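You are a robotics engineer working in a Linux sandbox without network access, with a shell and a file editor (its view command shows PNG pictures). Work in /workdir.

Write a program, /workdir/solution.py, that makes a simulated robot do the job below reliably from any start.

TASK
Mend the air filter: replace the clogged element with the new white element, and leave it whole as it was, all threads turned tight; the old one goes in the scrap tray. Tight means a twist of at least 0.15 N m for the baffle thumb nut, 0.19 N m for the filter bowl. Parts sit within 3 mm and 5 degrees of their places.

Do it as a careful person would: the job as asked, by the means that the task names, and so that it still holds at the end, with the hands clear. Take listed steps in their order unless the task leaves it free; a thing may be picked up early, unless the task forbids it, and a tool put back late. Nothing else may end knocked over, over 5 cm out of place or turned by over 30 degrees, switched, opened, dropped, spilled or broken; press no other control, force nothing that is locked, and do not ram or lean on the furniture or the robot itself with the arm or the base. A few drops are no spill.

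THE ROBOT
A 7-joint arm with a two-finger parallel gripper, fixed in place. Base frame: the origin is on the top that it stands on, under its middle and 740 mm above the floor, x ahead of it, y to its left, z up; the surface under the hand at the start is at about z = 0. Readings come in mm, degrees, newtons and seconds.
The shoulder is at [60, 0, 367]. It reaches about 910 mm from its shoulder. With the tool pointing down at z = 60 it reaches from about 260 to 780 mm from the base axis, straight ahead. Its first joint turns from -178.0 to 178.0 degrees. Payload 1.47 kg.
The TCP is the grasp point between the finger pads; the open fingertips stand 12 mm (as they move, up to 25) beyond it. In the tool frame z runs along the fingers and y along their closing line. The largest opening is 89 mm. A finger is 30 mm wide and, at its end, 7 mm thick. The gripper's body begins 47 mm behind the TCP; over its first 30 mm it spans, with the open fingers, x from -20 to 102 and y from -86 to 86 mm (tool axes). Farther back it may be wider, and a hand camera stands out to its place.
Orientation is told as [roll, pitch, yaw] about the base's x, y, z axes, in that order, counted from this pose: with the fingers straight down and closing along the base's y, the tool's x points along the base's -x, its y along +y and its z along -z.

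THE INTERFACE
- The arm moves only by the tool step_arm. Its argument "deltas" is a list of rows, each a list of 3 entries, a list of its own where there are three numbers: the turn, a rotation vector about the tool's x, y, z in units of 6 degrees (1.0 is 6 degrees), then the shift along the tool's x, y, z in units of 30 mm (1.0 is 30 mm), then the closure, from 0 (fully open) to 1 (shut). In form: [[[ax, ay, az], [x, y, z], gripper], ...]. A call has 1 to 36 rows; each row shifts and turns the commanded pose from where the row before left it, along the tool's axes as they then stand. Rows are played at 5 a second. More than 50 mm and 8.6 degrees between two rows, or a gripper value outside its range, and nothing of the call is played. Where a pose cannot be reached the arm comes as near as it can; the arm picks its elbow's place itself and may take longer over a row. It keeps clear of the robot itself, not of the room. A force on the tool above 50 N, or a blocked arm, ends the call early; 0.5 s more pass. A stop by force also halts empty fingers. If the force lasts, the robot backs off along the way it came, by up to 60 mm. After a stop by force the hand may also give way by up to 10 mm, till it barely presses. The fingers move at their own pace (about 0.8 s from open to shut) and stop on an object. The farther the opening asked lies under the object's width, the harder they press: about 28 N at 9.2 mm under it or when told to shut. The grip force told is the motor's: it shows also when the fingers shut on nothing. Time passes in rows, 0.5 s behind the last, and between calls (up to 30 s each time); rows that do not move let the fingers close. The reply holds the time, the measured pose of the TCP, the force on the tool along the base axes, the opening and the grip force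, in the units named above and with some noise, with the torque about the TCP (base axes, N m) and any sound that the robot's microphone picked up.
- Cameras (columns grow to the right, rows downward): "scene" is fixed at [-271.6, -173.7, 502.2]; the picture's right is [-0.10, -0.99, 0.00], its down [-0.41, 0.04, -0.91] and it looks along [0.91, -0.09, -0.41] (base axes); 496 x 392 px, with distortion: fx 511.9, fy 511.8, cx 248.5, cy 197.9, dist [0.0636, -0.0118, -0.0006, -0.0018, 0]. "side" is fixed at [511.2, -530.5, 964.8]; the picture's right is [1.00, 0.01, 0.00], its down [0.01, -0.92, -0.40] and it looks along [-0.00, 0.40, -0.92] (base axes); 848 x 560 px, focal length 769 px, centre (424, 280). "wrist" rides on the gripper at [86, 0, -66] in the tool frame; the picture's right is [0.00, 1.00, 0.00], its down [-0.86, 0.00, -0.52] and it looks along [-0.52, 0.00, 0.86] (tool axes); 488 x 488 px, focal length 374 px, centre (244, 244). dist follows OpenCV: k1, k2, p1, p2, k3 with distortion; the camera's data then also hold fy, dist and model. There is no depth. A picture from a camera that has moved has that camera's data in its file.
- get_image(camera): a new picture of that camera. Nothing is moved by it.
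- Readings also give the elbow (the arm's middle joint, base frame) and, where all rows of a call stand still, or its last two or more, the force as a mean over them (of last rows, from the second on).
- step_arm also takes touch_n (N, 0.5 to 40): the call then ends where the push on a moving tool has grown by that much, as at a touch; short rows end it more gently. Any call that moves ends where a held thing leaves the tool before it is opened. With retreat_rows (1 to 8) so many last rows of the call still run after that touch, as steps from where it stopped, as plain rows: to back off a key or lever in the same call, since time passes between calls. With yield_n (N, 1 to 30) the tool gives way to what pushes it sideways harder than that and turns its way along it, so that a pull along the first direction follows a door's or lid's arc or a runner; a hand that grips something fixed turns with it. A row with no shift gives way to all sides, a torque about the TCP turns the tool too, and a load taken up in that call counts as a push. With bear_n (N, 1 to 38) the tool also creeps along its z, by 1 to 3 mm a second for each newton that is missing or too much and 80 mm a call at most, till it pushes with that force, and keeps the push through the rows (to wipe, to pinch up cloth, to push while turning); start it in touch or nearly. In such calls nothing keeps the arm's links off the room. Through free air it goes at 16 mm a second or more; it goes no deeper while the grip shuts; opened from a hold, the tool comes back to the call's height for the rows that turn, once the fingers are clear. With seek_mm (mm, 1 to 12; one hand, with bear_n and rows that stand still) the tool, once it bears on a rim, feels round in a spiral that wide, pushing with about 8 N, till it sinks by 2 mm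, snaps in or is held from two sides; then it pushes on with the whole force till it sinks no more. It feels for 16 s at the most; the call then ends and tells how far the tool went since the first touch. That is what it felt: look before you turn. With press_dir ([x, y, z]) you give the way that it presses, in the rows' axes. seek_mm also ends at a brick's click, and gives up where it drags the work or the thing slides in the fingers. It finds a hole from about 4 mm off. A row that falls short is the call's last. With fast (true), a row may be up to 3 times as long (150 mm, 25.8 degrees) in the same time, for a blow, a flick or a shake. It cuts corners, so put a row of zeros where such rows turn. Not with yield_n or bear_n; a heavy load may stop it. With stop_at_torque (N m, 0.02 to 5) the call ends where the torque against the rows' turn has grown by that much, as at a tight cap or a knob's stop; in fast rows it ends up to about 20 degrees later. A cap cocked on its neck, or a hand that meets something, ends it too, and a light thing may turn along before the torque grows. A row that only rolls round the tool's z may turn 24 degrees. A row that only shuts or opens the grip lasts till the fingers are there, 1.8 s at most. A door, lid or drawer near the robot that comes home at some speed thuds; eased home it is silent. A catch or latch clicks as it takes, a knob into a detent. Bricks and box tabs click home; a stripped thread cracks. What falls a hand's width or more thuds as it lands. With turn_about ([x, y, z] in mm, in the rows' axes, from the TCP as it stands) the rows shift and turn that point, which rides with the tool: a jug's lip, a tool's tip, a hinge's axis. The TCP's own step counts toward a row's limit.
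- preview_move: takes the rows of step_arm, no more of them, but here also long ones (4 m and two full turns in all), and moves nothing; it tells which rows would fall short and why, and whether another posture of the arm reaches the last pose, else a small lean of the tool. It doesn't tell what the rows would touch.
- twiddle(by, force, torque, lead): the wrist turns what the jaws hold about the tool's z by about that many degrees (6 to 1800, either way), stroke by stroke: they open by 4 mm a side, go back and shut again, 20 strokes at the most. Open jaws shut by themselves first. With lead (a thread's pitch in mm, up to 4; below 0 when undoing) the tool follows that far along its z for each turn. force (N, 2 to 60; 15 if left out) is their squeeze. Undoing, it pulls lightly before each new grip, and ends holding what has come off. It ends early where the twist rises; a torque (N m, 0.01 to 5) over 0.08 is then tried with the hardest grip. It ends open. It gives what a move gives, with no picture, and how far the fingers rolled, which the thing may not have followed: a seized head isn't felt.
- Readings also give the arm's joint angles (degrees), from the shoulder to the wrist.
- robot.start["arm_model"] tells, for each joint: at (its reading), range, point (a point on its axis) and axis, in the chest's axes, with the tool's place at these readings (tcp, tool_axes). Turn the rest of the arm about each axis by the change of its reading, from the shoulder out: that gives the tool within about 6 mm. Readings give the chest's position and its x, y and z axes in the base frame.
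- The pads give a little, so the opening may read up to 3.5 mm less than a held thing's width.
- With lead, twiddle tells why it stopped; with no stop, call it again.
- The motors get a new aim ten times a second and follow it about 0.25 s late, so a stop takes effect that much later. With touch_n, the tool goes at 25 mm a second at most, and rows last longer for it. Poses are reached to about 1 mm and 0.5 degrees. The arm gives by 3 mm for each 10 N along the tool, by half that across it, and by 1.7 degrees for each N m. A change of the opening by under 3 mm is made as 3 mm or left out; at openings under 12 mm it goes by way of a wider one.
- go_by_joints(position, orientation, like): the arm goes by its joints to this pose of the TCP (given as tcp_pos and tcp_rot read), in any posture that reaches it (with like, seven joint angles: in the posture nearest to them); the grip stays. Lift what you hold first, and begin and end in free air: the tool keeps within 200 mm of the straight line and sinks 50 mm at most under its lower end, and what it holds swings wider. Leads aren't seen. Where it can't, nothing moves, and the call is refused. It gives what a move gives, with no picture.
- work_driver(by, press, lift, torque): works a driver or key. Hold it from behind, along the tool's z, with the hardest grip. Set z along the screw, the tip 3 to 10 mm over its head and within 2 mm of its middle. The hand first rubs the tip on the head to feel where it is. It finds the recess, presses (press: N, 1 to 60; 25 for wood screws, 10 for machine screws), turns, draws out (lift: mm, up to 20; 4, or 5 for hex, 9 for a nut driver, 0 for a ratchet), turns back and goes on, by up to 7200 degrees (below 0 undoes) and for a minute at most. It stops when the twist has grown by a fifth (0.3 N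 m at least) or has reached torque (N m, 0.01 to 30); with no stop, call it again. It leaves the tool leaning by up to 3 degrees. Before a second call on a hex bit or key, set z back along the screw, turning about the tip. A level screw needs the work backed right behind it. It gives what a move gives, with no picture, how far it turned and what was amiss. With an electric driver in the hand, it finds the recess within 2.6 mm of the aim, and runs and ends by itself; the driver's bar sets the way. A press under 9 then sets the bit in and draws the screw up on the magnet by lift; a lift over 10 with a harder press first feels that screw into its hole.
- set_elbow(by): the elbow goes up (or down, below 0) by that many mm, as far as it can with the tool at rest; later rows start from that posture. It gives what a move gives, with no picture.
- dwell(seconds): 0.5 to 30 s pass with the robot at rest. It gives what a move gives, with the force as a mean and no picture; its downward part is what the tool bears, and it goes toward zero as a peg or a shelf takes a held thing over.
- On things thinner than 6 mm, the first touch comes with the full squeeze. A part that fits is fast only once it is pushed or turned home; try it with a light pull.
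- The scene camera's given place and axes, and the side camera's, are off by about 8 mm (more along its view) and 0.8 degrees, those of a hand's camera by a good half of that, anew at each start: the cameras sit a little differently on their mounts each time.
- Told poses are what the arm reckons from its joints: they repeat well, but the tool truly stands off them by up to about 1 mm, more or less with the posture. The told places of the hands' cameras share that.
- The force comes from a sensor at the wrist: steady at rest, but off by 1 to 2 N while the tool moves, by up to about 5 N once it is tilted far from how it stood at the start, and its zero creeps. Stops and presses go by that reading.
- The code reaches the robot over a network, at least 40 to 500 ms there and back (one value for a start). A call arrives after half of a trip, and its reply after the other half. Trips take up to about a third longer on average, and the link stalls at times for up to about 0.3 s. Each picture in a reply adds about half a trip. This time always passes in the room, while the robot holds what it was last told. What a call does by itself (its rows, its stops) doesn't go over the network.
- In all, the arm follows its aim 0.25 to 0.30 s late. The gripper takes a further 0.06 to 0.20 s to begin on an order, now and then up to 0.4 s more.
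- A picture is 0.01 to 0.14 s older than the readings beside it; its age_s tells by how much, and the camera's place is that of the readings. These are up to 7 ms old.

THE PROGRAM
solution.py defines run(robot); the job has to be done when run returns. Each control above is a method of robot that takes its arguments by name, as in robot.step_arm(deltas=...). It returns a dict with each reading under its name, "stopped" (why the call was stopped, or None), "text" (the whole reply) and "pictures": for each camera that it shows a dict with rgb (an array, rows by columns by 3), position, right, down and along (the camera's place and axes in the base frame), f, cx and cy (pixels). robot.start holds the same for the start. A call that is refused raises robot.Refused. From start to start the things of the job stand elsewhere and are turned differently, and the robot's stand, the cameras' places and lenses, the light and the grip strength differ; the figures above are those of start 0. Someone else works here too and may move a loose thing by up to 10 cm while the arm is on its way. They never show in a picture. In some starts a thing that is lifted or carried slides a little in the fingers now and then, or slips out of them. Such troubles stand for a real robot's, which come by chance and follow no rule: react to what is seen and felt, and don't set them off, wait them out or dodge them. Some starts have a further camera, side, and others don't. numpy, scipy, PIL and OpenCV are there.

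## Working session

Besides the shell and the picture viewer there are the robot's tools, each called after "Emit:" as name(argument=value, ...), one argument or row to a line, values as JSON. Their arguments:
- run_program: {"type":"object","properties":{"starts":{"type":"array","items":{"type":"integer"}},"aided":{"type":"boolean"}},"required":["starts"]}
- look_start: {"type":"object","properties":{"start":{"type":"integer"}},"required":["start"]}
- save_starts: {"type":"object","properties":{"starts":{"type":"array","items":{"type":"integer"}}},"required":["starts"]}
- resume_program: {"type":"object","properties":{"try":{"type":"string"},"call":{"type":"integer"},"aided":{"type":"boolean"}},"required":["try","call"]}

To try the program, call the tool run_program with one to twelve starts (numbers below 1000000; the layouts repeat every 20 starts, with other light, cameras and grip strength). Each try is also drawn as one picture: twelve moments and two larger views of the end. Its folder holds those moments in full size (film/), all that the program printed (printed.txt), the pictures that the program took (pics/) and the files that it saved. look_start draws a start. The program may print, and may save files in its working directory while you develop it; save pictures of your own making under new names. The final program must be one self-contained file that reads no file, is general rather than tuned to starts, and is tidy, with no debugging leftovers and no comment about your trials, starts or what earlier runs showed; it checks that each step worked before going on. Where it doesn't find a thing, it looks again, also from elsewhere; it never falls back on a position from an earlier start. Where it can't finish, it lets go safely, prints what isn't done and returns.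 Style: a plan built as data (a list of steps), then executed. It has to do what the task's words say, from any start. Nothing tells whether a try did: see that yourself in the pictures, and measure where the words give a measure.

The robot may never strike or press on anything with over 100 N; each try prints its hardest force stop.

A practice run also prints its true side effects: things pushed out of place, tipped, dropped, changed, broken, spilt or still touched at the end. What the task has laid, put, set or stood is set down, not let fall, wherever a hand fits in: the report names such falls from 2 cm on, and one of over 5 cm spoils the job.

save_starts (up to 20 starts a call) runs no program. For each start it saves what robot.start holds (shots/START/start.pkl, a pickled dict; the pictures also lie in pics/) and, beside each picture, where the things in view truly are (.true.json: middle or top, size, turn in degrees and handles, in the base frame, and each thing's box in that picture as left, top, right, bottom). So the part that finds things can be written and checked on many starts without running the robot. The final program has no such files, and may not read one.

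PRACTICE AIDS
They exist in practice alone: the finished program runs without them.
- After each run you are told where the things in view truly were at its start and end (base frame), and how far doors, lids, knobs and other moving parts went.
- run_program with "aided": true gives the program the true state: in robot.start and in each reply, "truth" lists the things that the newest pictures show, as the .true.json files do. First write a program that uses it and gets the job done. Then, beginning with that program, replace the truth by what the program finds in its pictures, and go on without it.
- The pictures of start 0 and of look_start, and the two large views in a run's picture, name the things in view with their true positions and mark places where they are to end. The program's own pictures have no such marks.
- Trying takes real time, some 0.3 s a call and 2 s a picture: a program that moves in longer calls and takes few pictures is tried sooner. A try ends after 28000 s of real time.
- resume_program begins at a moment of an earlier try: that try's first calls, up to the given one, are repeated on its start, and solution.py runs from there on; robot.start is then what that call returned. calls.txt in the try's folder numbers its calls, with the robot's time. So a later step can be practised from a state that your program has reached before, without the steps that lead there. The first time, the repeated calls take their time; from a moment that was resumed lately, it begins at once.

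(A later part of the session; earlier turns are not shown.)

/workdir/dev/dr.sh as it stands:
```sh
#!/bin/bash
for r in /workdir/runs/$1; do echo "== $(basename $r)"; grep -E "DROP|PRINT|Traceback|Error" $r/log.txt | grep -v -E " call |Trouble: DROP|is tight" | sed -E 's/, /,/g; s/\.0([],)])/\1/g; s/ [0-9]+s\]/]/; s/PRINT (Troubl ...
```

Emit:
run_program(
  starts=[23,3,25,26,27,6,29,30],
  aided=true,
)

```text
start 23: the program ran to its end; ended at 750 s after 443 calls; force stops 0; side effects: none; picture: runs/017_start23/film.png
truly, at the start (base frame, mm): white element middle [709.0, 266.0, 18.0], turned 40.0 degrees; baffle thumb nut middle [460.0, 240.0, 99.0], turned 0.0 degrees; filter bowl middle [460.0, 240.0, 95.0], turned 0.0 degrees; clogged element middle [460.0, 240.0, 72.0], turned 0.0 degrees; scrap tray top [265.0, 280.0, 4.0], turned 180.0 degrees
truly, at the end (base frame, mm): white element middle [845.0, 201.0, 15.0], turned 71.0 degrees; baffle thumb nut middle [595.0, 331.0, 10.0], turned -56.0 degrees; filter bowl middle [595.0, 211.0, 49.0], turned 116.0 degrees; clogged element middle [267.0, 280.0, 19.0], turned -27.0 degrees; scrap tray top [265.0, 280.0, 4.0], turned 180.0 degrees
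Not done: put the white element on the stud; put the thumb n

start 3: the program ran to its end; ended at 933 s after 547 calls; force stops 0; side effects: none; picture: runs/017_start3/film.png
truly, at the start (base frame, mm): white element middle [709.0, 266.0, 18.0], turned 40.0 degrees; baffle thumb nut middle [460.0, 240.0, 99.0], turned 0.0 degrees; filter bowl middle [460.0, 240.0, 95.0], turned 0.0 degrees; clogged element middle [460.0, 240.0, 72.0], turned 0.0 degrees; scrap tray top [265.0, 280.0, 4.0], turned 180.0 degrees; leaflet middle [471.0, 491.0, 133.0], turned -2.0 degrees; scrap tray middle [265.0, 280.0, 15.0], turned 0.0 degrees; fuse cover middle [115.0, 290.0, 16.0], turned 84.0 degrees; beige fuse middle [35.0, 398.0, 16.0], turned 90.0 degrees; red fuse middle [35.0, 362.0, 16.0], turned 90.0 degrees; grey terminal block middle [35.0, 323.0, 17.0], turned 0.0 degrees
truly, at the end (base frame, mm): white element middle [460.0, 240.0, 72.0], turned 11.0 degrees; baffle thumb nut middle [460.0, 240.0, 99.0], turned 93.0 degrees; filter bowl middle [460.0, 240.0, 95.0], turned -36.0 degrees; clogged element middle [265.0, 279.0, 22.0], turned -101.0 degrees; scrap tray top [265.0, 280.0, 4.0], turned 180.0 degrees; leaflet middle [474.0, 496.0, 133.0], turned -3.0 degrees; scrap tray middle [265.0, 280.0, 15.0], turned 0.0 degrees
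Done: the filter has its new element and is screwed tight.

start 25: the program ran to its end; ended at 975 s after 621 calls; force stops 0; side effects: none; picture: runs/017_start25/film.png
truly, at the start (base frame, mm): white element middle [553.0, -149.0, 18.0], turned -113.0 degrees; baffle thumb nut middle [495.0, -85.0, 99.0], turned -45.0 degrees; filter bowl middle [495.0, -85.0, 95.0], turned -45.0 degrees; clogged element middle [495.0, -85.0, 72.0], turned -45.0 degrees; scrap tray top [385.0, 81.0, 4.0], turned 135.0 degrees; leaflet middle [596.0, 177.0, 133.0], turned -47.0 degrees; beige fuse middle [306.0, 327.0, 16.0], turned 45.0 degrees; fuse cover middle [286.0, 194.0, 16.0], turned 39.0 degrees; red fuse middle [281.0, 302.0, 16.0], turned 45.0 degrees; grey terminal block middle [253.0, 274.0, 17.0], turned -45.0 degrees; scrap tray middle [385.0, 81.0, 15.0], turned -45.0 degrees; parts holder middle [244.0, 265.0, 7.0], turned -45.0 degrees; green terminal block middle [220.0, 242.0, 17.0], turned -45.0 degrees; orange terminal block middle [188.0, 209.0, 17.0], turned -45.0 degrees; leaflet middle [262.0, 573.0, 133.0], turned -45.0 degrees
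truly, at the end (base frame, mm): white element middle [495.0, -85.0, 72.0], turned 9.0 degrees; baffle thumb nut middle [495.0, -85.0, 99.0], turned -52.0 degrees; filter bowl middle [725.0, -40.0, 27.0], turned -108.0 degrees; clogged element middle [386.0, 81.0, 22.0], turned -17.0 degrees; scrap tray top [385.0, 81.0, 4.0], turned 135.0 degrees; leaflet middle [599.0, 183.0, 133.0], turned -45.0 degrees
Not done: put the filter bowl on; screw the filter bowl tigh

start 26: the program ran to its end; ended at 281 s after 162 calls; force stops 0; side effects: none; picture: runs/017_start26/film.png
truly, at the start (base frame, mm): white element middle [688.0, 242.0, 18.0], turned -172.0 degrees; baffle thumb nut middle [560.0, 240.0, 99.0], turned 0.0 degrees; filter bowl middle [560.0, 240.0, 95.0], turned 0.0 degrees; clogged element middle [560.0, 240.0, 72.0], turned 0.0 degrees; scrap tray top [365.0, 280.0, 4.0], turned 180.0 degrees
truly, at the end (base frame, mm): white element middle [688.0, 242.0, 18.0], turned -172.0 degrees; baffle thumb nut middle [443.0, 265.0, 10.0], turned 121.0 degrees; filter bowl middle [500.0, 345.0, 49.0], turned -38.0 degrees; clogged element middle [560.0, 240.0, 72.0], turned 0.0 degrees; scrap tray top [363.0, 280.0, 4.0], turned 179.0 degrees; scrap tray middle [363.0, 280.0, 15.0], turned -1.0 degrees; leaflet middle [464.0, 519.0, 133.0], turned -7.0 degrees; fuse cover middle [215.0, 290.0, 16.0], turned 84.0 degrees; green terminal block middle [135.0, 277.0, 17.0], turned 0.0 degrees; grey terminal block middle [135.0, 323.0, 17.0], turned 0.0 degrees
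Not done: set the thumb nut aside; put the clogged element i

start 27: the program ran to its end; ended at 631 s after 392 calls; force stops 0; side effects: none; picture: runs/017_start27/film.png
truly, at the start (base frame, mm): white element middle [560.0, -148.0, 18.0], turned -81.0 degrees; baffle thumb nut middle [389.0, -120.0, 99.0], turned -45.0 degrees; filter bowl middle [389.0, -120.0, 95.0], turned -45.0 degrees; clogged element middle [389.0, -120.0, 72.0], turned -45.0 degrees; scrap tray top [279.0, 46.0, 4.0], turned 135.0 degrees; leaflet middle [572.0, 92.0, 133.0], turned -45.0 degrees; scrap tray middle [279.0, 46.0, 15.0], turned -45.0 degrees
truly, at the end (base frame, mm): white element middle [389.0, -121.0, 72.0], turned -91.0 degrees; baffle thumb nut middle [389.0, -120.0, 99.0], turned 155.0 degrees; filter bowl middle [389.0, -120.0, 95.0], turned -156.0 degrees; clogged element middle [282.0, 46.0, 22.0], turned 36.0 degrees; scrap tray top [279.0, 46.0, 4.0], turned 135.0 degrees; leaflet middle [572.0, 92.0, 133.0], turned -45.0 degrees; scrap tray middle [279.0, 46.0, 15.0], turned -45.0 degrees
Done: the filter has its new element and is screwed tight.

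start 6: the program ran to its end; ended at 1119 s after 626 calls; force stops 0; side effects: none; picture: runs/017_start6/film.png
truly, at the start (base frame, mm): white element middle [688.0, 242.0, 18.0], turned -172.0 degrees; baffle thumb nut middle [560.0, 240.0, 99.0], turned 0.0 degrees; filter bowl middle [560.0, 240.0, 95.0], turned 0.0 degrees; clogged element middle [560.0, 240.0, 72.0], turned 0.0 degrees; scrap tray top [365.0, 280.0, 4.0], turned 180.0 degrees
truly, at the end (base frame, mm): white element middle [561.0, 240.0, 72.0], turned -74.0 degrees; baffle thumb nut middle [560.0, 240.0, 99.0], turned -118.0 degrees; filter bowl middle [438.0, 340.0, 26.0], turned -127.0 degrees; clogged element middle [365.0, 276.0, 22.0], turned 37.0 degrees; scrap tray top [364.0, 279.0, 4.0], turned -180.0 degrees; leaflet middle [464.0, 519.0, 133.0], turned -7.0 degrees; scrap tray middle [364.0, 279.0, 15.0], turned 0.0 degrees; fuse cover middle [215.0, 290.0, 16.0], turned 84.0 degrees; red fuse middle [135.0, 362.0, 16.0], turned 90.0 degrees; grey terminal block middle [135.0, 323.0, 17.0], turned 0.0 degrees; beige fuse middle [135.0, 398.0, 16.0], turned 90.0 degrees
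Not done: put the filter bowl on; screw the filter bowl tigh

start 29: the program ran to its end; ended at 1107 s after 533 calls; force stops 0; side effects: w element old on the floor; w element old was dropped, not set down; picture: runs/017_start29/film.png
truly, at the start (base frame, mm): white element middle [464.0, -319.0, 18.0], turned 125.0 degrees; baffle thumb nut middle [460.0, -120.0, 99.0], turned -45.0 degrees; filter bowl middle [460.0, -120.0, 95.0], turned -45.0 degrees; clogged element middle [460.0, -120.0, 72.0], turned -45.0 degrees; scrap tray top [350.0, 46.0, 4.0], turned 135.0 degrees; leaflet middle [532.0, 113.0, 133.0], turned -43.0 degrees; scrap tray middle [350.0, 46.0, 15.0], turned -45.0 degrees
truly, at the end (base frame, mm): white element middle [464.0, -319.0, 18.0], turned 125.0 degrees; baffle thumb nut middle [672.0, -141.0, 10.0], turned -49.0 degrees; filter bowl middle [587.0, -226.0, 49.0], turned -46.0 degrees; scrap tray top [350.0, 46.0, 4.0], turned 135.0 degrees; leaflet middle [532.0, 113.0, 133.0], turned -43.0 degrees; scrap tray middle [350.0, 46.0, 15.0], turned -45.0 degrees
Not done: put the clogged element in the scrap tray; put the

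start 30: the program ran to its end; ended at 888 s after 515 calls; force stops 0; side effects: none; picture: runs/017_start30/film.png
truly, at the start (base frame, mm): white element middle [362.0, -623.0, 18.0], turned 47.0 degrees; baffle thumb nut middle [290.0, -410.0, 99.0], turned -90.0 degrees; filter bowl middle [290.0, -410.0, 95.0], turned -90.0 degrees; clogged element middle [290.0, -410.0, 72.0], turned -90.0 degrees; scrap tray top [330.0, -215.0, 4.0], turned 90.0 degrees; leaflet middle [544.0, -352.0, 133.0], turned -82.0 degrees; scrap tray middle [330.0, -215.0, 15.0], turned -90.0 degrees; fuse cover middle [340.0, -65.0, 16.0], turned -6.0 degrees
truly, at the end (base frame, mm): white element middle [290.0, -410.0, 72.0], turned -17.0 degrees; baffle thumb nut middle [290.0, -410.0, 99.0], turned 39.0 degrees; filter bowl middle [290.0, -410.0, 95.0], turned 33.0 degrees; clogged element middle [328.0, -215.0, 22.0], turned -48.0 degrees; scrap tray top [330.0, -215.0, 4.0], turned 90.0 degrees; leaflet middle [544.0, -352.0, 133.0], turned -82.0 degrees; scrap tray middle [330.0, -215.0, 15.0], turned -90.0 degrees
Done: the filter has its new element and is screwed tight.
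```

```bash
cd /workdir; dev/dr.sh '017*'
```

```text
== 017_start23
[40] DROP bowl from [0,-0,169] to ([0,-0,101],(52,0))
[40] the bowl does not come free.
[44] stopped in row 3: the held thing left the tool; the commanded pose is now the measure
[145] DROP nut from [63,43,153] to ([231,-11,15],(-7,111))
[237] DROP clogged from [-65,13,192] to ([-94,94,15],(-2,90))
[297] DROP white from [170,8,163] to ([385,-40,15],(-6,90))
[348] the white is nowhere to be seen.
[398] the white is nowhere to be seen.
[432] the arm does not reach there.
[438] the arm does not reach there.
[443] Not done: put the white on the stud; put the thumb nut on the stud; screw the thumb 
== 017_start25
[40] DROP bowl from [-198,13,205] to ([-117,-141,27],(-4,93))
[187] DROP nut from [-43,-27,153] to ([-138,-9,10],(0,0))
[233] DROP clogged from [1,-0,145] to ([0,-0,72],(54,0))
[233] the clogged slipped out of the fingers.
[282] DROP white from [-51,6,164] to ([-187,68,15],(-6,90))
[313] stopped in row 5: the held thing left the tool; the commanded pose is now the measur
[418] DROP nut from [-99,-63,154] to ([-121,-83,10],(0,0))
[525] DROP bowl from [-225,15,206] to ([-129,-195,27],(-4,93))
[588] the fingers met something beside the bowl.
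[596] the fingers met something beside the bowl.
[606] the fingers met something beside the bowl.
[616] the fingers met something beside the bowl.
[621] Not done: put the bowl on; screw the filter bowl tight; see that the clogged is stil
== 017_start26
[105] DROP nut from [-94,-43,152] to ([-117,25,10],(0,0))
[125] the nut is no longer between the fingers.
[137] the nut is no longer between the fingers.
[147] the nut is no longer between the fingers.
[157] the nut is no longer between the fingers.
[162] Not done: set the thumb nut aside; put the clogged in the scrap tray; put the white 
== 017_start27
[105] DROP nut from [30,-119,153] to ([14,-97,10],(0,0))
[149] DROP clogged from [66,-14,192] to ([26,-4,76],(58,0))
[197] DROP white from [-141,-100,165] to ([-138,-110,18],(0,0))
[247] DROP nut from [26,-103,154] to ([29,-120,10],(0,0))
[392] Done: the has its new and is screwed tight.
== 017_start29
[46] DROP bowl from [-1,0,179] to ([-1,-0,101],(52,0))
[46] the bowl slipped out of the fingers.
[140] DROP nut from [-49,-40,153] to ([-301,-154,15],(-9,111))
[171] the arm does not reach there.
[270] DROP clogged from [65,-13,191] to ([-150,663,-722],(-740,0))
[321] the clogged is nowhere to be seen.
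[415] the clogged is nowhere to be seen.
[471] the clogged is nowhere to be seen.
[530] the clogged is nowhere to be seen.
[533] Not done: put the clogged in the scrap tray; put the white element on the stud; put 
== 017_start3
[49] DROP bowl from [70,-27,206] to ([105,-30,29],(-12,102))
[172] DROP nut from [72,40,153] to ([132,113,10],(0,180))
[270] DROP clogged from [-153,32,192] to ([-111,34,18],(0,0))
[319] DROP white from [159,18,163] to ([203,12,18],(0,0))
[444] DROP bowl from [132,-52,206] to ([186,-3,27],(-12,93))
[547] Done: the has its new and is screwed tight.
== 017_start30
[45] DROP bowl from [-28,8,205] to ([-0,0,101],(52,0))
[62] stopped in row 6: the held thing left the tool; the commanded pose is now the measure
[196] DROP white from [-0,1,164] to ([-230,-48,15],(-6,90))
[295] DROP nut from [-43,-75,153] to ([-65,-68,10],(0,180))
[515] Done: the has its new and is screwed tight.
== 017_start6
[48] DROP bowl from [-60,105,205] to ([-49,92,49],(0,0))
[136] DROP nut from [-35,-18,154] to ([60,-60,15],(-9,111))
[193] the nut does not show clearly.
[344] DROP white from [43,0,164] to ([225,3,15],(-5,90))
[450] DROP nut from [-58,-29,154] to ([-97,-39,10],(0,0))
[555] DROP bowl from [-12,20,205] to ([-121,99,26],(-9,93))
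[591] the fingers met something beside the bowl.
[601] the fingers met something beside the bowl.
[611] the fingers met something beside the bowl.
[621] the fingers met something beside the bowl.
[626] Not done: put the bowl on; screw the filter bowl tight; see that the clogged is stil
```

```bash
cd /workdir; ls; ls runs | tail -30; wc -l dev/*.py
```

```text
dev
pics
runs
shots
solution.py
start0
013_start30
014_start16
014_start19
014_start21
014_start23
014_start24
014_start25
014_start26
014_start27
014_start28
014_start29
014_start30
014_start9
015_start25
016_start23
016_start24
016_start25
016_start26
016_start27
016_start28
016_start29
016_start30
017_start23
017_start25
017_start26
017_start27
017_start29
017_start3
017_start30
017_start6
    31 dev/bench.py
    23 dev/cal.py
    40 dev/core0.py
    29 dev/drops.py
   129 dev/e.py
    15 dev/ed.py
    57 dev/hooks.py
    32 dev/ld.py
    43 dev/lib0.py
    57 dev/lib1.py
    33 dev/meas.py
    28 dev/meas2.py
    14 dev/mont.py
   181 dev/p1_world.py
   387 dev/p2_vision.py
   193 dev/p3_arm.py
   620 dev/p4_job.py
    13 dev/slides.py
  1381 dev/sol.py
    26 dev/t1.py
     9 dev/t2.py
     8 dev/t3.py
    22 dev/t4.py
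    15 dev/t5.py
     5 dev/t6.py
    14 dev/v1.py
    12 dev/v2.py
  3417 total
```

```bash
cd /workdir; cat dev/p1_world.py dev/p2_vision.py
```

```text
"""Replace the element of a bench-mounted air filter.

The bowl and the thumb nut are unscrewed and parked, the clogged element goes
into the scrap tray, the white one goes on the stud, and nut and bowl are
screwed back to a measured torque. Things are found by fitting their outlines
to the hand camera's pictures. Lengths are in mm, angles in degrees.
"""
from collections import namedtuple
from copy import copy
from dataclasses import dataclass, field
from itertools import islice, product

import cv2
import numpy as np
from scipy.optimize import least_squares
from scipy.spatial import ConvexHull
from scipy.spatial.transform import Rotation


class Mishap(Exception):
    """A step did not go as it should; it may be tried again."""


# ---------------------------------------------------------------- geometry

UP = np.array([0.0, 0.0, 1.0])


def rotation(roll=0.0, pitch=0.0, yaw=0.0):
    return Rotation.from_euler("xyz", [roll, pitch, yaw], degrees=True).as_matrix()


def at_height(point, z):
    return np.array([point[0], point[1], z], float)


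def apart(a, b):
    """Distance between two points as seen from above."""
    return float(np.hypot(a[0] - b[0], a[1] - b[1]))


def bearing(vector):
    return float(np.degrees(np.arctan2(vector[1], vector[0])))


def wrapped(angle):
    return (angle + 180) % 360 - 180


def grid(xs, ys, zs):
    """All points with these coordinates; pairs of values give a box's corners."""
    return np.stack(np.meshgrid(xs, ys, zs), -1).reshape(-1, 3).astype(float)


def lathe(*profile, sides=40):
    """Points on circles round the z axis, one circle for each (radius, z)."""
    a = np.linspace(0, 2 * np.pi, sides, endpoint=False)
    return np.vstack([np.c_[r * np.cos(a), r * np.sin(a), np.full(sides, z)] for r, z in profile])


@dataclass
class Pose:
    """A frame; calling it carries points from that frame into its parent."""
    origin: np.ndarray
    axes: np.ndarray = field(default_factory=lambda: np.eye(3))

    def __call__(self, points):
        return np.asarray(points) @ self.axes.T + self.origin

    def __matmul__(self, other):
        return Pose(self(other.origin), self.axes @ other.axes)

    def inverse(self):
        return Pose(-self.origin @ self.axes, self.axes.T)

    def moved(self, shift, turn=(0, 0, 0), pivot=(0, 0, 0)):
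        """Shifted, and turned by a rotation vector about one of its own points."""
        axes = Rotation.from_rotvec(np.array(turn, float), degrees=True).as_matrix() @ self.axes
        return Pose(self(pivot) + shift - axes @ pivot, axes)

    @property
    def tilt(self):
        return float(np.degrees(np.arccos(np.clip(self.axes[2, 2], -1, 1))))


# ---------------------------------------------------------------- the things

@dataclass(eq=False)
class Outline:
    """A convex solid that stands out from its surroundings in one tone."""
    solid: np.ndarray
    tone: str
    sign: int = 1               # 1: more of the tone inside, -1: less, 0: either
    behind: np.ndarray = None   # a solid that hides the outline
    facing: int = 0             # for a flat outline, the side (in z) from which it shows
    band: bool = False          # it runs round a body that hides its far half


@dataclass(eq=False)
class Part:
    """A round part; its origin is the middle of its foot and z is its axis."""
    name: str
    outlines: list
    body: np.ndarray
    height: float
    mark: float                 # height of the patch by which it is first noticed
    mark_size: float
    shades: tuple               # the range of its brightness
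    width: float                # where it is gripped
    grip: float                 # height of the TCP over the foot
    side_grip: float            # the same when it is taken up from lying on its side
    seat: float                 # height of the foot in the whole filter
    mouth: float                # height of the foot where it can first catch on a rim
    rests: tuple                # the tilts at which it can rest
    pitch: float = 0.0
    thread: float = 0.0         # length of the thread
    tight: float = 0.0          # torque that the task asks for, N m

    @property
    def girth(self):
        return 2 * self.body[:, 0].max()

    def lowest(self, pose):
        return pose(self.body)[:, 2].min()


def element(name, outline, shades):
    ends = [Outline(lathe((radius, z)), "light", sign, facing=side)
            for radius, sign in ((7.8, -1), (15, 0)) for z, side in ((36, 1), (0, -1))]
    return Part(name, [outline, *ends], TUBE, height=36, mark=22, mark_size=30, shades=shades,
                width=30, grip=38, side_grip=31, seat=54, mouth=103, rests=(0, 30, 65, 90))


COLLAR = lathe((26.9, 14.3), (26.9, 34.8))
GLASS = lathe((25, 34.8), (25, 70), (19, 81), (7, 86))
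NIPPLE = lathe((4.3, 90), (4.3, 98.6))
HEXAGON = lathe((6.5, 85), (6.5, 91))
FLANGE = lathe((18.3, 0), (18.3, 0.8), (12, 7))
KNOB = lathe((12.1, 7), (12.1, 17.5), (9.7, 19))
TUBE = lathe((15, 0), (15, 36))
PLATE = grid((-70, 70), (-45, 45), (0, 8))
HEAD = grid((-34, 34), (-34, 34), (8, 58))
PORTS = grid((-48, 48), (-26, 26), (8, 38))
TRAY = grid((-55, 55), (-45, 45), (0, 30))
TRAY_WALLS = ([grid((50 * s, 55 * s), (-45, 45), (0, 30)) for s in (-1, 1)]
              + [grid((-55, 55), (40 * s, 45 * s), (0, 30)) for s in (-1, 1)])
TRAY_FLOOR = 4.0
PLATE_TOP = 8.0
STUD_TOP = 103.0

BOWL = Part("filter bowl",
            [Outline(COLLAR, "blue", band=True), Outline(NIPPLE, "light", -1, behind=HEXAGON),
             Outline(lathe((25, 34.8)), "blue", -1, facing=1, band=True),
             Outline(lathe((26.9, 14.9)), "blue", -1, facing=-1, band=True)],
            np.vstack([lathe((25, 0)), COLLAR, GLASS, NIPPLE]), height=98, mark=25, mark_size=30,
            shades=(0, 255), width=50, grip=60, side_grip=62, seat=46, mouth=58, rests=(0, 70, 93),
            pitch=3.0, thread=6.2, tight=0.19)
NUT = Part("baffle thumb nut",
           [Outline(FLANGE, "light", -1, behind=KNOB), Outline(KNOB, "light", -1, behind=FLANGE)],
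           np.vstack([FLANGE, KNOB]), height=19, mark=8, mark_size=34, shades=(0, 70),
           width=24.5, grip=31.5, side_grip=15, seat=90, mouth=103, rests=(0, 30, 110, 180),
           pitch=1.0, thread=6.3, tight=0.15)
OLD = element("clogged element", Outline(TUBE, "brown"), (0, 120))
NEW = element("white element", Outline(TUBE, "colour", 0), (65, 255))

FILTER_OUTLINES = [Outline(PLATE - BOWL.seat * UP, "green", -1,
                           behind=np.vstack([HEAD - BOWL.seat * UP, BOWL.body])), *BOWL.outlines]
TRAY_OUTLINES = [Outline(TRAY, "red")]

# The leaflet leans back from its foot line, the x axis; its face has dark drawings on paper.
LEAFLET_FACE = Pose(np.zeros(3), rotation(roll=62))
LEAFLET = np.vstack([LEAFLET_FACE(grid((-210, 210), (0, 300), [0])), grid((-210, 210), [195], [0])])
LEAFLET_INK = LEAFLET_FACE(np.vstack([
    grid((-165, -135, -105), (158, 172), [0]), grid((-150, -125), [200], [0]),
    grid((-30, 0, 30), (20, 34), [0]), grid((-10, 12), [65], [0]),
    grid((92, 104, 178, 190), (32, 78), [0])]))
LEAFLET_PAPER = LEAFLET_FACE(np.vstack([
    grid((-195, -175, -85, -72), (15, 50, 90), [0]), grid((-45, 48), (75, 110), [0]),
    grid((-52, 55, 90, 192), (150, 185, 215), [0]), grid((-170, -95, -30, 110), [240], [0]),
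    grid((20, 100, 190), [280], [0])]))
LEAFLET_FRONT = grid(np.linspace(-190, 190, 12), (-8, -16), [0])


# ---------------------------------------------------------------- pictures

TONES = {
    "light": lambda r, g, b: (r + g + b) / 3,
    "colour": lambda r, g, b: np.dstack([(r + g + b) / 3, 3 * g - 1.5 * (r + b)]),
    "blue": lambda r, g, b: b - (r + g) / 2,
    "green": lambda r, g, b: 3 * g - 1.5 * (r + b),
    "red": lambda r, g, b: r - (g + b) / 2,
    "brown": lambda r, g, b: 400 * (np.minimum(r, g) - b) / (r + g + b + 30),
    "is mat": lambda r, g, b: (2 * g - r - b) / (r + g + b + 20) > 0.058,
    "is blue": lambda r, g, b: (b - np.maximum(r, g)) / (b + 20) > 0.36,
    "is red": lambda r, g, b: (r - np.maximum(g, b)) / (r + 20) > 0.3,
}
MIN_CONTRAST = 8.0


class View:
    """One picture with its camera. The mount is the camera's error: a shift and a turn."""

    def __init__(self, picture, mount=np.zeros(6)):
        self.rgb = cv2.GaussianBlur(np.asarray(picture["rgb"], np.float32), (0, 0), 0.7)
        axes = np.array([picture[k] for k in ("right", "down", "along")], float).T
        self.told = Pose(np.array(picture["position"], float), axes)
        self.focal = picture["f"]
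        self.centre = np.array([picture["cx"], picture["cy"]]) - 0.5
        self.clear = np.ones(self.rgb.shape[:2], np.float32)
        self.tones = {}
        self.remount(mount)

    def remount(self, mount):
        self.camera = self.told @ Pose(np.zeros(3)).moved(mount[:3], mount[3:])

    def project(self, points):
        local = (points - self.camera.origin) @ self.camera.axes
        return local[..., :2] / np.maximum(local[..., 2:], 5.0) * self.focal + self.centre

    def on_plane(self, pixels, z):
        flat = (np.atleast_2d(pixels) - self.centre) / self.focal
        rays = np.c_[flat, np.ones(len(flat))] @ self.camera.axes.T
        eye = self.camera.origin
        return eye + rays * (z - eye[2]) / np.minimum(rays[:, 2:], -0.02)

    def scale(self, point):
        """Pixels per mm at a point."""
        return self.focal / max((point - self.camera.origin) @ self.camera.axes[:, 2], 20.0)

    def cover(self, solid, grow=0):
        """Mask of the pixels that a convex solid takes up."""
        hull = cv2.convexHull(self.project(solid).round().astype(np.int32))
        mask = cv2.fillConvexPoly(np.zeros_like(self.clear), hull, 1.0)
        return cv2.polylines(mask, [hull], True, 1.0, 2 * grow) if grow else mask

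    def hide(self, solid, grow):
        self.clear *= 1 - self.cover(solid, grow)

    def tone(self, name):
        if name not in self.tones:
            self.tones[name] = TONES[name](*np.moveaxis(self.rgb, 2, 0)).astype(np.float32)
        return self.tones[name]

    def shows(self, pixels):
        return sample(self.clear, pixels) > 0.99

    def read(self, name, points):
        """A tone where these points appear; NaN where they are out of sight."""
        pixels = self.project(points)
        return np.where(self.shows(pixels), sample(self.tone(name), pixels), np.nan)

    def blobs(self, name):
        """The pixels of each patch of a mask, the largest patch first."""
        mask = cv2.morphologyEx(self.tone(name).astype(np.uint8), cv2.MORPH_CLOSE, np.ones((3, 3)))
        _, labels, stats, _ = cv2.connectedComponentsWithStats(mask)
        order = 1 + np.argsort(-stats[1:, cv2.CC_STAT_AREA])[:8]
        return [np.argwhere(labels == i)[:, ::-1] for i in order if stats[i, cv2.CC_STAT_AREA] > 25]


def sample(image, pixels):
    where = np.ascontiguousarray(pixels, np.float32).reshape(len(pixels), -1, 2)
    return cv2.remap(image, where, None, cv2.INTER_LINEAR).reshape(pixels.shape[:-1] + image.shape[2:])


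def mean_seen(values, doubt=1e-6):
    """Mean over the last axis of what is not NaN; doubt pulls sparse means to zero."""
    return np.nansum(values, -1) / (np.isfinite(values).sum(-1) + doubt)


# ---------------------------------------------------------------- fitting outlines

Fit = namedtuple("Fit", "pose score")

# How far a rough pose may be off: along x, y, z and about x, y, z.
LEVEL = (10, 10, 0.005, 0.005, 0.005, 15)
PLUMB = (0.15, 0.15, 5, 0.01, 0.01, 0.01)
FREE = (10, 10, 3, 5, 5, 15)


def best(fits):
    return max(fits, key=lambda found: found.score, default=Fit(None, 0.0))


def contour(view, outline, pose):
    """The visible points of an outline, in the thing's frame, with normals in the picture."""
    nothing = np.empty((0, 3)), np.empty((0, 2))
    eye = pose.inverse()(view.camera.origin) - outline.solid.mean(0)
    if outline.facing and outline.facing * eye[2] < 0.25 * np.linalg.norm(eye):
        return nothing
    corners = view.project(pose(outline.solid))
    first = cv2.convexHull(corners.astype(np.float32), returnPoints=False)[:, 0]
    second = np.roll(first, -1)
    sides = corners[second] - corners[first]
    lengths = np.linalg.norm(sides, axis=1) + 1e-9
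    ends = np.r_[0, np.cumsum(lengths)]
    along = np.linspace(0, ends[-1], int(np.clip(ends[-1] / 2.5, 12, 120)), endpoint=False)
    k = np.searchsorted(ends, along, "right") - 1
    share = ((along - ends[k]) / lengths[k])[:, None]
    points = outline.solid[first[k]] * (1 - share) + outline.solid[second[k]] * share
    pixels = view.project(pose(points))
    normals = np.c_[sides[k, 1], -sides[k, 0]] / lengths[k, None]
    normals *= np.sign(((pixels - corners[first].mean(0)) * normals).sum(1))[:, None]
    seen = view.shows(pixels + 2 * normals) & view.shows(pixels - 2 * normals)
    if outline.behind is not None:
        seen &= sample(view.cover(pose(outline.behind)), pixels + 1.5 * normals) < 0.5
    if outline.band:
        seen &= ((eye - 0.8 * points) * points)[:, :2].sum(1) > 0
    return points[seen], normals[seen]


def contours(views, outlines, pose):
    for view in views:
        for outline in outlines:
            points, normals = contour(view, outline, pose)
            if len(points):
                yield view, outline, points, normals


def contrast(outline, inside, outside):
    if outline.tone == "colour":
        return np.linalg.norm(inside - outside, axis=-1)
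    return outline.sign * (inside - outside) if outline.sign else np.abs(inside - outside)


def trace(views, outlines, pose, reach):
    """Edges within reach (mm) of the outlines, and how many points were tried."""
    traces, tried = [], 0
    for view, outline, points, normals in contours(views, outlines, pose):
        pixels = view.project(pose(points))
        span = np.ceil(max(2.0, reach * view.scale(pose(points[0])))) + 1
        steps = np.arange(-span, span + 0.1, 0.5)
        profile = sample(view.tone(outline.tone), pixels[:, None] + steps[:, None] * normals[:, None])
        drop = contrast(outline, profile[:, :-4], profile[:, 4:])
        before, peak, after = drop[:, :-2], drop[:, 1:-1], drop[:, 2:]
        edges = (peak > MIN_CONTRAST) & (peak >= before) & (peak > after)
        merit = edges * np.tanh(peak / 40) * np.exp(-(steps[3:-3] / span) ** 2)
        places = steps[3:-3] + 0.25 * (before - after) / np.minimum(before - 2 * peak + after, -1e-6)
        offsets, good = places[np.arange(len(points)), merit.argmax(1)], edges.any(1)
        traces.append((view, points[good], normals[good], (pixels + offsets[:, None] * normals)[good]))
        tried += len(points)
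    return traces, tried


def misfit(traces, pose):
    """Distances in pixels from the outlines to their edges."""
    return np.concatenate([[]] + [((view.project(pose(points)) - edges) * normals).sum(1)
                                  for view, points, normals, edges in traces])


def fit(views, outlines, pose_of, spreads, reaches=(4, 2, 1), traces=None):
    """Fit the unknowns of pose_of, each zero give or take its spread, to the pictures.

    Returns the unknowns and the share of the outlines that then lies on edges.
    """
    values = np.zeros(len(spreads))
    traces = traces or trace(views, outlines, pose_of(values), reaches[0])[0]
    for reach, next_reach in zip(reaches, [*reaches[1:], 1.5]):
        values = least_squares(lambda x: np.r_[misfit(traces, pose_of(x)), x / spreads], values,
                               loss="soft_l1", f_scale=0.4 * reach, max_nfev=20).x
        traces, tried = trace(views, outlines, pose_of(values), next_reach)
    return values, np.sum(np.abs(misfit(traces, pose_of(values))) < 1.3) / max(tried, 40)


def slide(views, outlines, pose, span, step):
    """The level shift of a pose that suits the pictures best, and its score from 0 to 1."""
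    offsets = np.arange(-span, span + 0.1, step)
    shifts = grid(offsets, offsets, [0])
    scores, count = np.zeros(len(shifts)), 0
    for view, outline, points, normals in contours(views, outlines, pose):
        points, normals = pose(points[::2]), normals[::2]
        pixels = view.project(points + shifts[:, None])
        gap = normals * max(1.5, 0.8 * step * view.scale(points[0]))
        tone = view.tone(outline.tone)
        drop = contrast(outline, sample(tone, pixels - gap), sample(tone, pixels + gap))
        scores += (np.tanh(drop / 40) * view.shows(pixels + gap) * view.shows(pixels - gap)).sum(1)
        count += len(points)
    return Fit(pose.moved(shifts[scores.argmax()]), scores.max() / max(count, 20))


# ---------------------------------------------------------------- finding things

def on_bench(point):
    return 200 < apart(point, (0, 0)) < 900


def filter_candidates(views):
    """Places where a blue collar seems to stand over the mat, the likeliest first."""
    found = []
    for view in views:
        for blob in view.blobs("is blue"):
            near = view.on_plane(blob.mean(0), BOWL.seat + BOWL.mark)[0]
            if not on_bench(near) or not 150 < len(blob) / view.scale(near) ** 2 < 2500:
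                continue
            away = at_height(near - view.camera.origin, 0)
            pose = Pose(at_height(near, BOWL.seat) + 18 * away / np.linalg.norm(away))
            pose, score = slide([view], BOWL.outlines, pose, 21, 3)
            around = lathe((95, 0), sides=24) + at_height(pose.origin, 0)
            score += mean_seen(np.concatenate([v.read("is mat", around) for v in views]), 4)
            found.append((score, pose.origin))
    places = []
    for _, place in sorted(found, key=lambda item: -item[0]):
        if all(apart(place, other) > 70 for other in places):
            places.append(place)
    return places


def find_filter(views):
    """The pose of the seated bowl, turned as the filter's plate is, and the camera's mount."""
    for place in filter_candidates(views)[:3]:
        poses = [Pose(place, rotation(yaw=yaw)) for yaw in range(0, 180, 6)]
        rough = max(poses, key=lambda p: sum(slide([view], FILTER_OUTLINES, p, 30, 5).score for view in views))
        pose, mount, share = calibrate(views, rough, np.zeros(6))
        if share > 0.6:
            return pose, mount
    return None, None


def calibrate(views, rough, mount):
    """Fit the filter's place and the hand camera's mount together.

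    Seen from over the filter, a turn of the camera about the vertical can't be told
    from one of the filter, so only its two level turns are fitted.
    """
    views = [copy(view) for view in views]
    right = np.array([1.0, 0.0, 0.0])
    across = np.cross(right, UP @ views[0].told.axes)

    def mount_of(x):
        return mount + np.r_[x[3:6], x[6] * right + x[7] * across]

    def pose_of(x):
        for view in views:
            view.remount(mount_of(x))
        return rough.moved((x[0], x[1], 0), (0, 0, x[2]))

    traces = []
    for view in views:
        view.remount(mount)
        apparent, score = slide([view], FILTER_OUTLINES, rough, 40, 4)
        traces += trace([view], FILTER_OUTLINES, apparent, 6)[0] if score > 0.25 else []
    values, share = fit(views, FILTER_OUTLINES, pose_of, [30, 30, 10, 3, 3, 5, 0.3, 0.3], (6, 6, 4, 2, 1, 1), traces)
    return pose_of(values), mount_of(values), share


def find_tray(views):
    for view in views:
        for blob in view.blobs("is red")[:2]:
            points = view.on_plane(blob, 20)[:, :2].astype(np.float32)
            middle, sides, yaw = cv2.minAreaRect(points)
            if min(sides) < 55 or max(sides) > 170:
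                continue
            tries = [slide(views, TRAY_OUTLINES, Pose(at_height(middle, 0), rotation(yaw=yaw + turn)), 28, 4)
                     for turn in (0, 90)]
            rough = best(tries).pose

            def pose_of(x):
                return rough.moved((x[0], x[1], 0), (0, 0, x[2]))

            values, share = fit(views, TRAY_OUTLINES, pose_of, [30, 30, 30], (10, 5, 2))
            if share > 0.4:
                return pose_of(values)
    return None


def find_leaflet(views, centre):
    """The pose of the leaflet that stands facing this place, or None."""
    marks = np.vstack([LEAFLET_INK, LEAFLET_PAPER, LEAFLET_FRONT])
    cuts = np.cumsum([len(LEAFLET_INK), len(LEAFLET_PAPER)])

    def best_of(yaws, origin, xs, ys):
        top = (-np.inf, None, None)
        for yaw in yaws:
            axes = rotation(yaw=yaw)
            origins = Pose(origin, axes)(grid(xs, ys, [0]))
            points = origins[:, None] + marks @ axes.T
            light, mat = (np.split(np.stack([v.read(name, points) for v in views], 2), cuts, 1)
                          for name in ("light", "is mat"))
            ink, paper, _ = (a.reshape(len(origins), -1) for a in light)
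            level = mean_seen(paper)[:, None] + 1
            score = (mean_seen(np.clip(3 - 4 * ink / level, -1, 1) - 2 * mat[0].reshape(ink.shape), 4)
                     + mean_seen(np.clip(5 * paper / level - 3, -1, 1) - 2 * mat[1].reshape(paper.shape), 4)
                     + mean_seen(mat[2].reshape(len(origins), -1), 4)) / 3
            if score.max() > top[0]:
                top = (score.max(), origins[score.argmax()], yaw)
        return top

    _, origin, yaw = best_of(range(0, 360, 4), at_height(centre, 0),
                             np.arange(-280, 281, 14), np.arange(50, 351, 10))
    score, origin, yaw = best_of(yaw + np.arange(-4, 4.1), origin,
                                 np.arange(-20, 21, 4), np.arange(-12, 13, 2))
    return Pose(origin, rotation(yaw=yaw)) if score > 0.6 else None


def patches(view, part, ignored):
    """Pixels where a round patch of the part's tone and size stands out, the clearest first."""
    outline = part.outlines[0]
    usable = view.clear.copy()
    for solid in ignored:
        usable *= 1 - view.cover(solid)
    size = part.mark_size * view.scale(view.on_plane(view.centre, part.mark)[0])
    response = np.zeros_like(usable)
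    for sigma in (0.2 * size, 0.4 * size):
        weight = cv2.GaussianBlur(usable, (0, 0), sigma) + 1e-4
        for channel in cv2.split(view.tone(outline.tone)):
            smooth = cv2.GaussianBlur(channel * usable, (0, 0), sigma) / weight
            xx, yy, xy = (cv2.Sobel(smooth, -1, *order) * sigma ** 2 for order in ((2, 0), (0, 2), (1, 1)))
            roundness = np.sqrt(np.maximum(xx * yy - xy * xy, 0))
            response = np.maximum(response, roundness * usable * (outline.sign * (xx + yy) <= 0))
    peaks = np.argwhere((response == cv2.dilate(response, np.ones((int(size),) * 2))) & (response > 8))
    return peaks[np.argsort(-response[tuple(peaks.T)])][:8, ::-1]


def leanings(tilts):
    """Poses at the origin with these tilts, toward all sides."""
    return [Pose(np.zeros(3), rotation(pitch=tilt, yaw=yaw))
            for tilt in tilts for yaw in (range(0, 360, 20) if tilt % 180 else [0])]


def resting(part, pose, point):
    """A pose shifted so that the part rests on a surface, with its mark over a point of it."""
    return pose.moved(point - at_height(pose(part.mark * UP), part.lowest(pose)))


def settle(views, part, rough, spreads=LEVEL):
    """Fit a part near a rough pose, which may be off by the spreads: three shifts, three turns."""
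    def pose_of(x):
        return rough.moved(x[:3], x[3:], part.mark * UP)

    values, share = fit(views, part.outlines, pose_of, spreads)
    return Fit(pose_of(values), share)


def find_height(views, part, pose, rises, span=0, spreads=PLUMB):
    """The best fit of a part that is raised from a pose by one of the rises."""
    rough = best([slide(views, part.outlines, pose.moved(rise * UP), span, 2) for rise in rises])
    return settle(views, part, rough.pose, spreads)


def has_shade(views, part, pose):
    pixels = np.concatenate([view.tone("light")[view.cover(pose(part.body)) * view.clear > 0] for view in views])
    return len(pixels) > 0 and part.shades[0] <= np.median(pixels) <= part.shades[1]


def settle_best(views, part, tries, spreads):
    likely = (found for found in sorted(tries, key=lambda found: -found.score)
              if found.score > 0.25 and has_shade(views, part, found.pose))
    return [settle(views, part, found.pose, spreads) for found in islice(likely, 6)]


def find_part(views, part, tilts, ground, ignored):
    """Fits of a loose part wherever something like it shows in these pictures."""
    marks, tries = [], []
    for view in views:
        for pixel in patches(view, part, ignored):
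            mark = view.on_plane(pixel, part.mark)[0]
            if on_bench(mark) and all(apart(mark, other) > 12 for other in marks):
                marks.append(mark)
    for mark in marks:
        poses = [resting(part, pose, at_height(mark, ground(mark))) for pose in leanings(tilts)]
        tries.append(best([slide(views, part.outlines, pose, 3 * round(3 + 0.12 * part.width), 3) for pose in poses]))
    return settle_best(views, part, tries, LEVEL if len(tilts) == 1 else FREE)


def find_perched(views, part, centre):
    """Fits of a part that has fallen on the filter and hangs there askew."""
    tries = [slide(views, part.outlines, resting(part, pose, at_height(centre, z)), 32, 4)
             for pose in leanings((15, 35, 60, 90, 120)) for z in range(46, 100, 7)]
    return settle_best(views, part, tries, FREE)
```

```bash
cd /workdir; cat dev/p3_arm.py
```

```text
# ---------------------------------------------------------------- the arm

DOWN = np.diag([-1.0, 1.0, -1.0])
SHOULDER = np.array([60.0, 0.0, 367.0])
HAND_CAMERA = (86, 0, -66)
WRIST_CENTRE = (0, 0, -270)
FULL_OPENING = 88.9
WRIST_SWING = 120.0     # the last joint stays within this of its middle
STROKE = 2 * WRIST_SWING / 360
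MOST_STROKES = 18
ROWS_PER_CALL = 36


@dataclass
class Aim:
    """A pose of the tool. Its yaw is not wrapped, so it also tells how the wrist is wound."""
    point: np.ndarray
    yaw: float
    pitch: float = 0.0
    roll: float = 0.0

    @staticmethod
    def at(point, wrist=0.0, pitch=0.0):
        return Aim(np.array(point, float), bearing(point - SHOULDER) + 180 - wrist, pitch)

    @property
    def wrist(self):
        return Aim.at(self.point).yaw - self.yaw

    @property
    def pose(self):
        return Pose(self.point, rotation(self.roll, self.pitch, self.yaw) @ DOWN)

    @property
    def angles(self):
        return np.array([self.yaw, self.pitch, self.roll])

    def with_height(self, z):
        return Aim(at_height(self.point, z), self.yaw, self.pitch)

    def raised(self, by):
        return self.with_height(self.point[2] + by)

    def reachable(self):
        """The nearest aim at this height that the arm reaches."""
        out = self.pose(WRIST_CENTRE) - SHOULDER
        distance = np.hypot(out[0], out[1])
        allowed = np.clip(distance, 225, 78 + np.sqrt(632 ** 2 - out[2] ** 2))
        return Aim(self.point + at_height(out, 0) * (allowed / distance - 1), self.yaw, self.pitch)

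    @property
    def shortfall(self):
        return apart(self.point, self.reachable().point)

    def toward(self, other, share):
        return Aim(self.point + share * (other.point - self.point),
                   *(self.angles + share * (other.angles - self.angles)))


def within_reach(point, z):
    """The nearest place at height z to which the tool gets, pointing down."""
    return Aim.at(at_height(point, z)).reachable().point


def fingertip(opening):
    """How far the fingertips stand beyond the TCP; they swing on 55 mm links."""
    return np.sqrt(55.0 ** 2 - (opening / 2 - 9.0) ** 2) - 30.0


def finger_solids(opening):
    """Pads, fingers and knuckles in the tool's frame."""
    tip, gap = fingertip(opening), opening / 2
    return [grid((-half, 0, half), (side * (gap + inner), side * (gap + outer)), (tip - near, tip - far))
            for half, inner, outer, near, far in ((15, 0, 7, 0, 20), (15, 0, 11, 20, 45), (17, 3, 42, 45, 95))
            for side in (-1, 1)]


HAND_BODY = np.vstack([
    grid((-20, 0, 20), (-50, -25, 25, 50), [-47]), grid((68, 86, 104), (-17, 17), (-47, -85)),
    grid((-65, -40), (-20, 20), (-70, -140)), lathe((50, -110), (50, -180), (55, -260), sides=12)])


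class Arm:
    """Moves the tool from aim to aim and keeps track of the commanded pose."""

    def __init__(self, robot):
        self.robot = robot
        self.reading = robot.start
        self.offset = np.zeros(3)       # from the tool's told place to where the camera's readings put it
        self.aim = self.measured
        self.closure = float(np.clip(1 - self.width / FULL_OPENING, 0, 1))

    @property
    def measured(self):
        point = self.reading["tcp_pos"] + self.offset
        roll, pitch, yaw = self.reading["tcp_rot"]
        wound = Aim.at(point, self.reading["joint angles"][6]).yaw
        return Aim(point, yaw + 360 * round((wound - yaw) / 360), pitch, roll)

    @property
    def width(self):
        return self.reading["width"]

    @property
    def twist(self):
        """Torque against a clockwise turn, seen from above."""
        return self.reading["wrist_torque"][2]

    @property
    def is_contorted(self):
        """Whether the elbow has swung far out to one side."""
        return max(abs(self.reading["joint angles"][joint]) for joint in (2, 4)) > 65

    def rows(self, start, goal, speed, turn_speed):
        """Rows along a straight line; speeds are per second."""
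        turn = goal.angles - start.angles
        leaning = np.abs(np.r_[start.angles[1:], goal.angles[1:]]).max() > 1e-6
        if leaning or apart(start.point, goal.point) > 1e-6 or abs(goal.point[2] - start.point[2]) > 3:
            turn_speed = min(turn_speed, 41)
        seconds = max(np.linalg.norm(goal.point - start.point) / speed, np.linalg.norm(turn) / turn_speed)
        count = max(1, int(np.ceil(5 * seconds)))
        poses = [start.toward(goal, i / count).pose for i in range(count + 1)]
        steps = [a.inverse() @ b for a, b in zip(poses, poses[1:])]
        return [[(Rotation.from_matrix(step.axes).as_rotvec(degrees=True) / 6).tolist(),
                 (step.origin / 30).tolist(), self.closure] for step in steps]

    def still_rows(self, count):
        return [[[0, 0, 0], [0, 0, 0], self.closure]] * count

    def play(self, goals, speed=200, turn_speed=115, **options):
        """Go through the aims; tells why the arm stopped early, if it did."""
        rows = []
        for start, goal in zip([self.aim, *goals], goals):
            rows += self.still_rows(1 if rows else 0) + self.rows(start, goal, speed, turn_speed)
        for i in range(0, len(rows), ROWS_PER_CALL):
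            self.reading = self.robot.step_arm(deltas=rows[i:i + ROWS_PER_CALL], **options)
            if self.reading["stopped"]:
                break
        start, self.aim, stopped = self.aim, goals[-1], self.reading["stopped"]
        if "bear_n" in options:
            self.aim = self.aim.with_height(self.measured.point[2])
        elif "touch_n" in options and stopped:
            way, gone = self.aim.point - start.point, self.measured.point - start.point
            self.aim = start.toward(self.aim, gone @ way / (way @ way + 1e-9))
        if self.is_off(self.aim, 6, 3) or stopped and "touch_n" not in options:
            self.aim = self.measured
        return stopped

    def is_off(self, aim, distance, angle):
        actual = self.measured
        return (np.linalg.norm(actual.point - aim.point) > distance
                or np.abs(actual.angles - aim.angles).max() > angle)

    def turn(self, *goals, **speeds):
        """Go through the aims, whether or not the hand holds on to something fixed."""
        stopped = self.play(goals, **speeds)
        if stopped or self.is_off(goals[-1], 6, 3):
            raise Mishap(stopped or "the arm does not reach there")

    def move(self, *goals, **speeds):
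        """Go through the aims in free air."""
        self.turn(*goals, **speeds)
        self.trim()

    def feel(self, goal, force, speed=25):
        """Move until the tool meets something; tells whether it did."""
        return bool(self.play([goal], speed, touch_n=force))

    def trim(self):
        """In free air, take out what the commanded pose has drifted."""
        if self.is_off(self.aim, 0.9, 0.45):
            goal, self.aim = self.aim, self.aim.toward(self.measured, 0.8)
            self.play([goal], speed=25)

    def press(self, force, **options):
        self.reading = self.robot.step_arm(deltas=self.still_rows(6), bear_n=force, **options)
        self.aim = self.measured if options else self.aim.with_height(self.measured.point[2])

    def open_to(self, width):
        self.closure = float(np.clip(1 - width / FULL_OPENING, 0, 1))
        self.reading = self.robot.step_arm(deltas=self.still_rows(1))

    def unfold(self, aim):
        """Go to an aim in free air, ending with the elbow up."""
        posture = [bearing(aim.point - SHOULDER), 0, 0, 105, 0, 75, aim.wrist]
        try:
            self.reading = self.robot.go_by_joints(
                position=aim.point.tolist(), orientation=[0, 0, wrapped(aim.yaw)], like=posture)
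            self.aim = self.measured
        except self.robot.Refused:
            self.move(aim)
```

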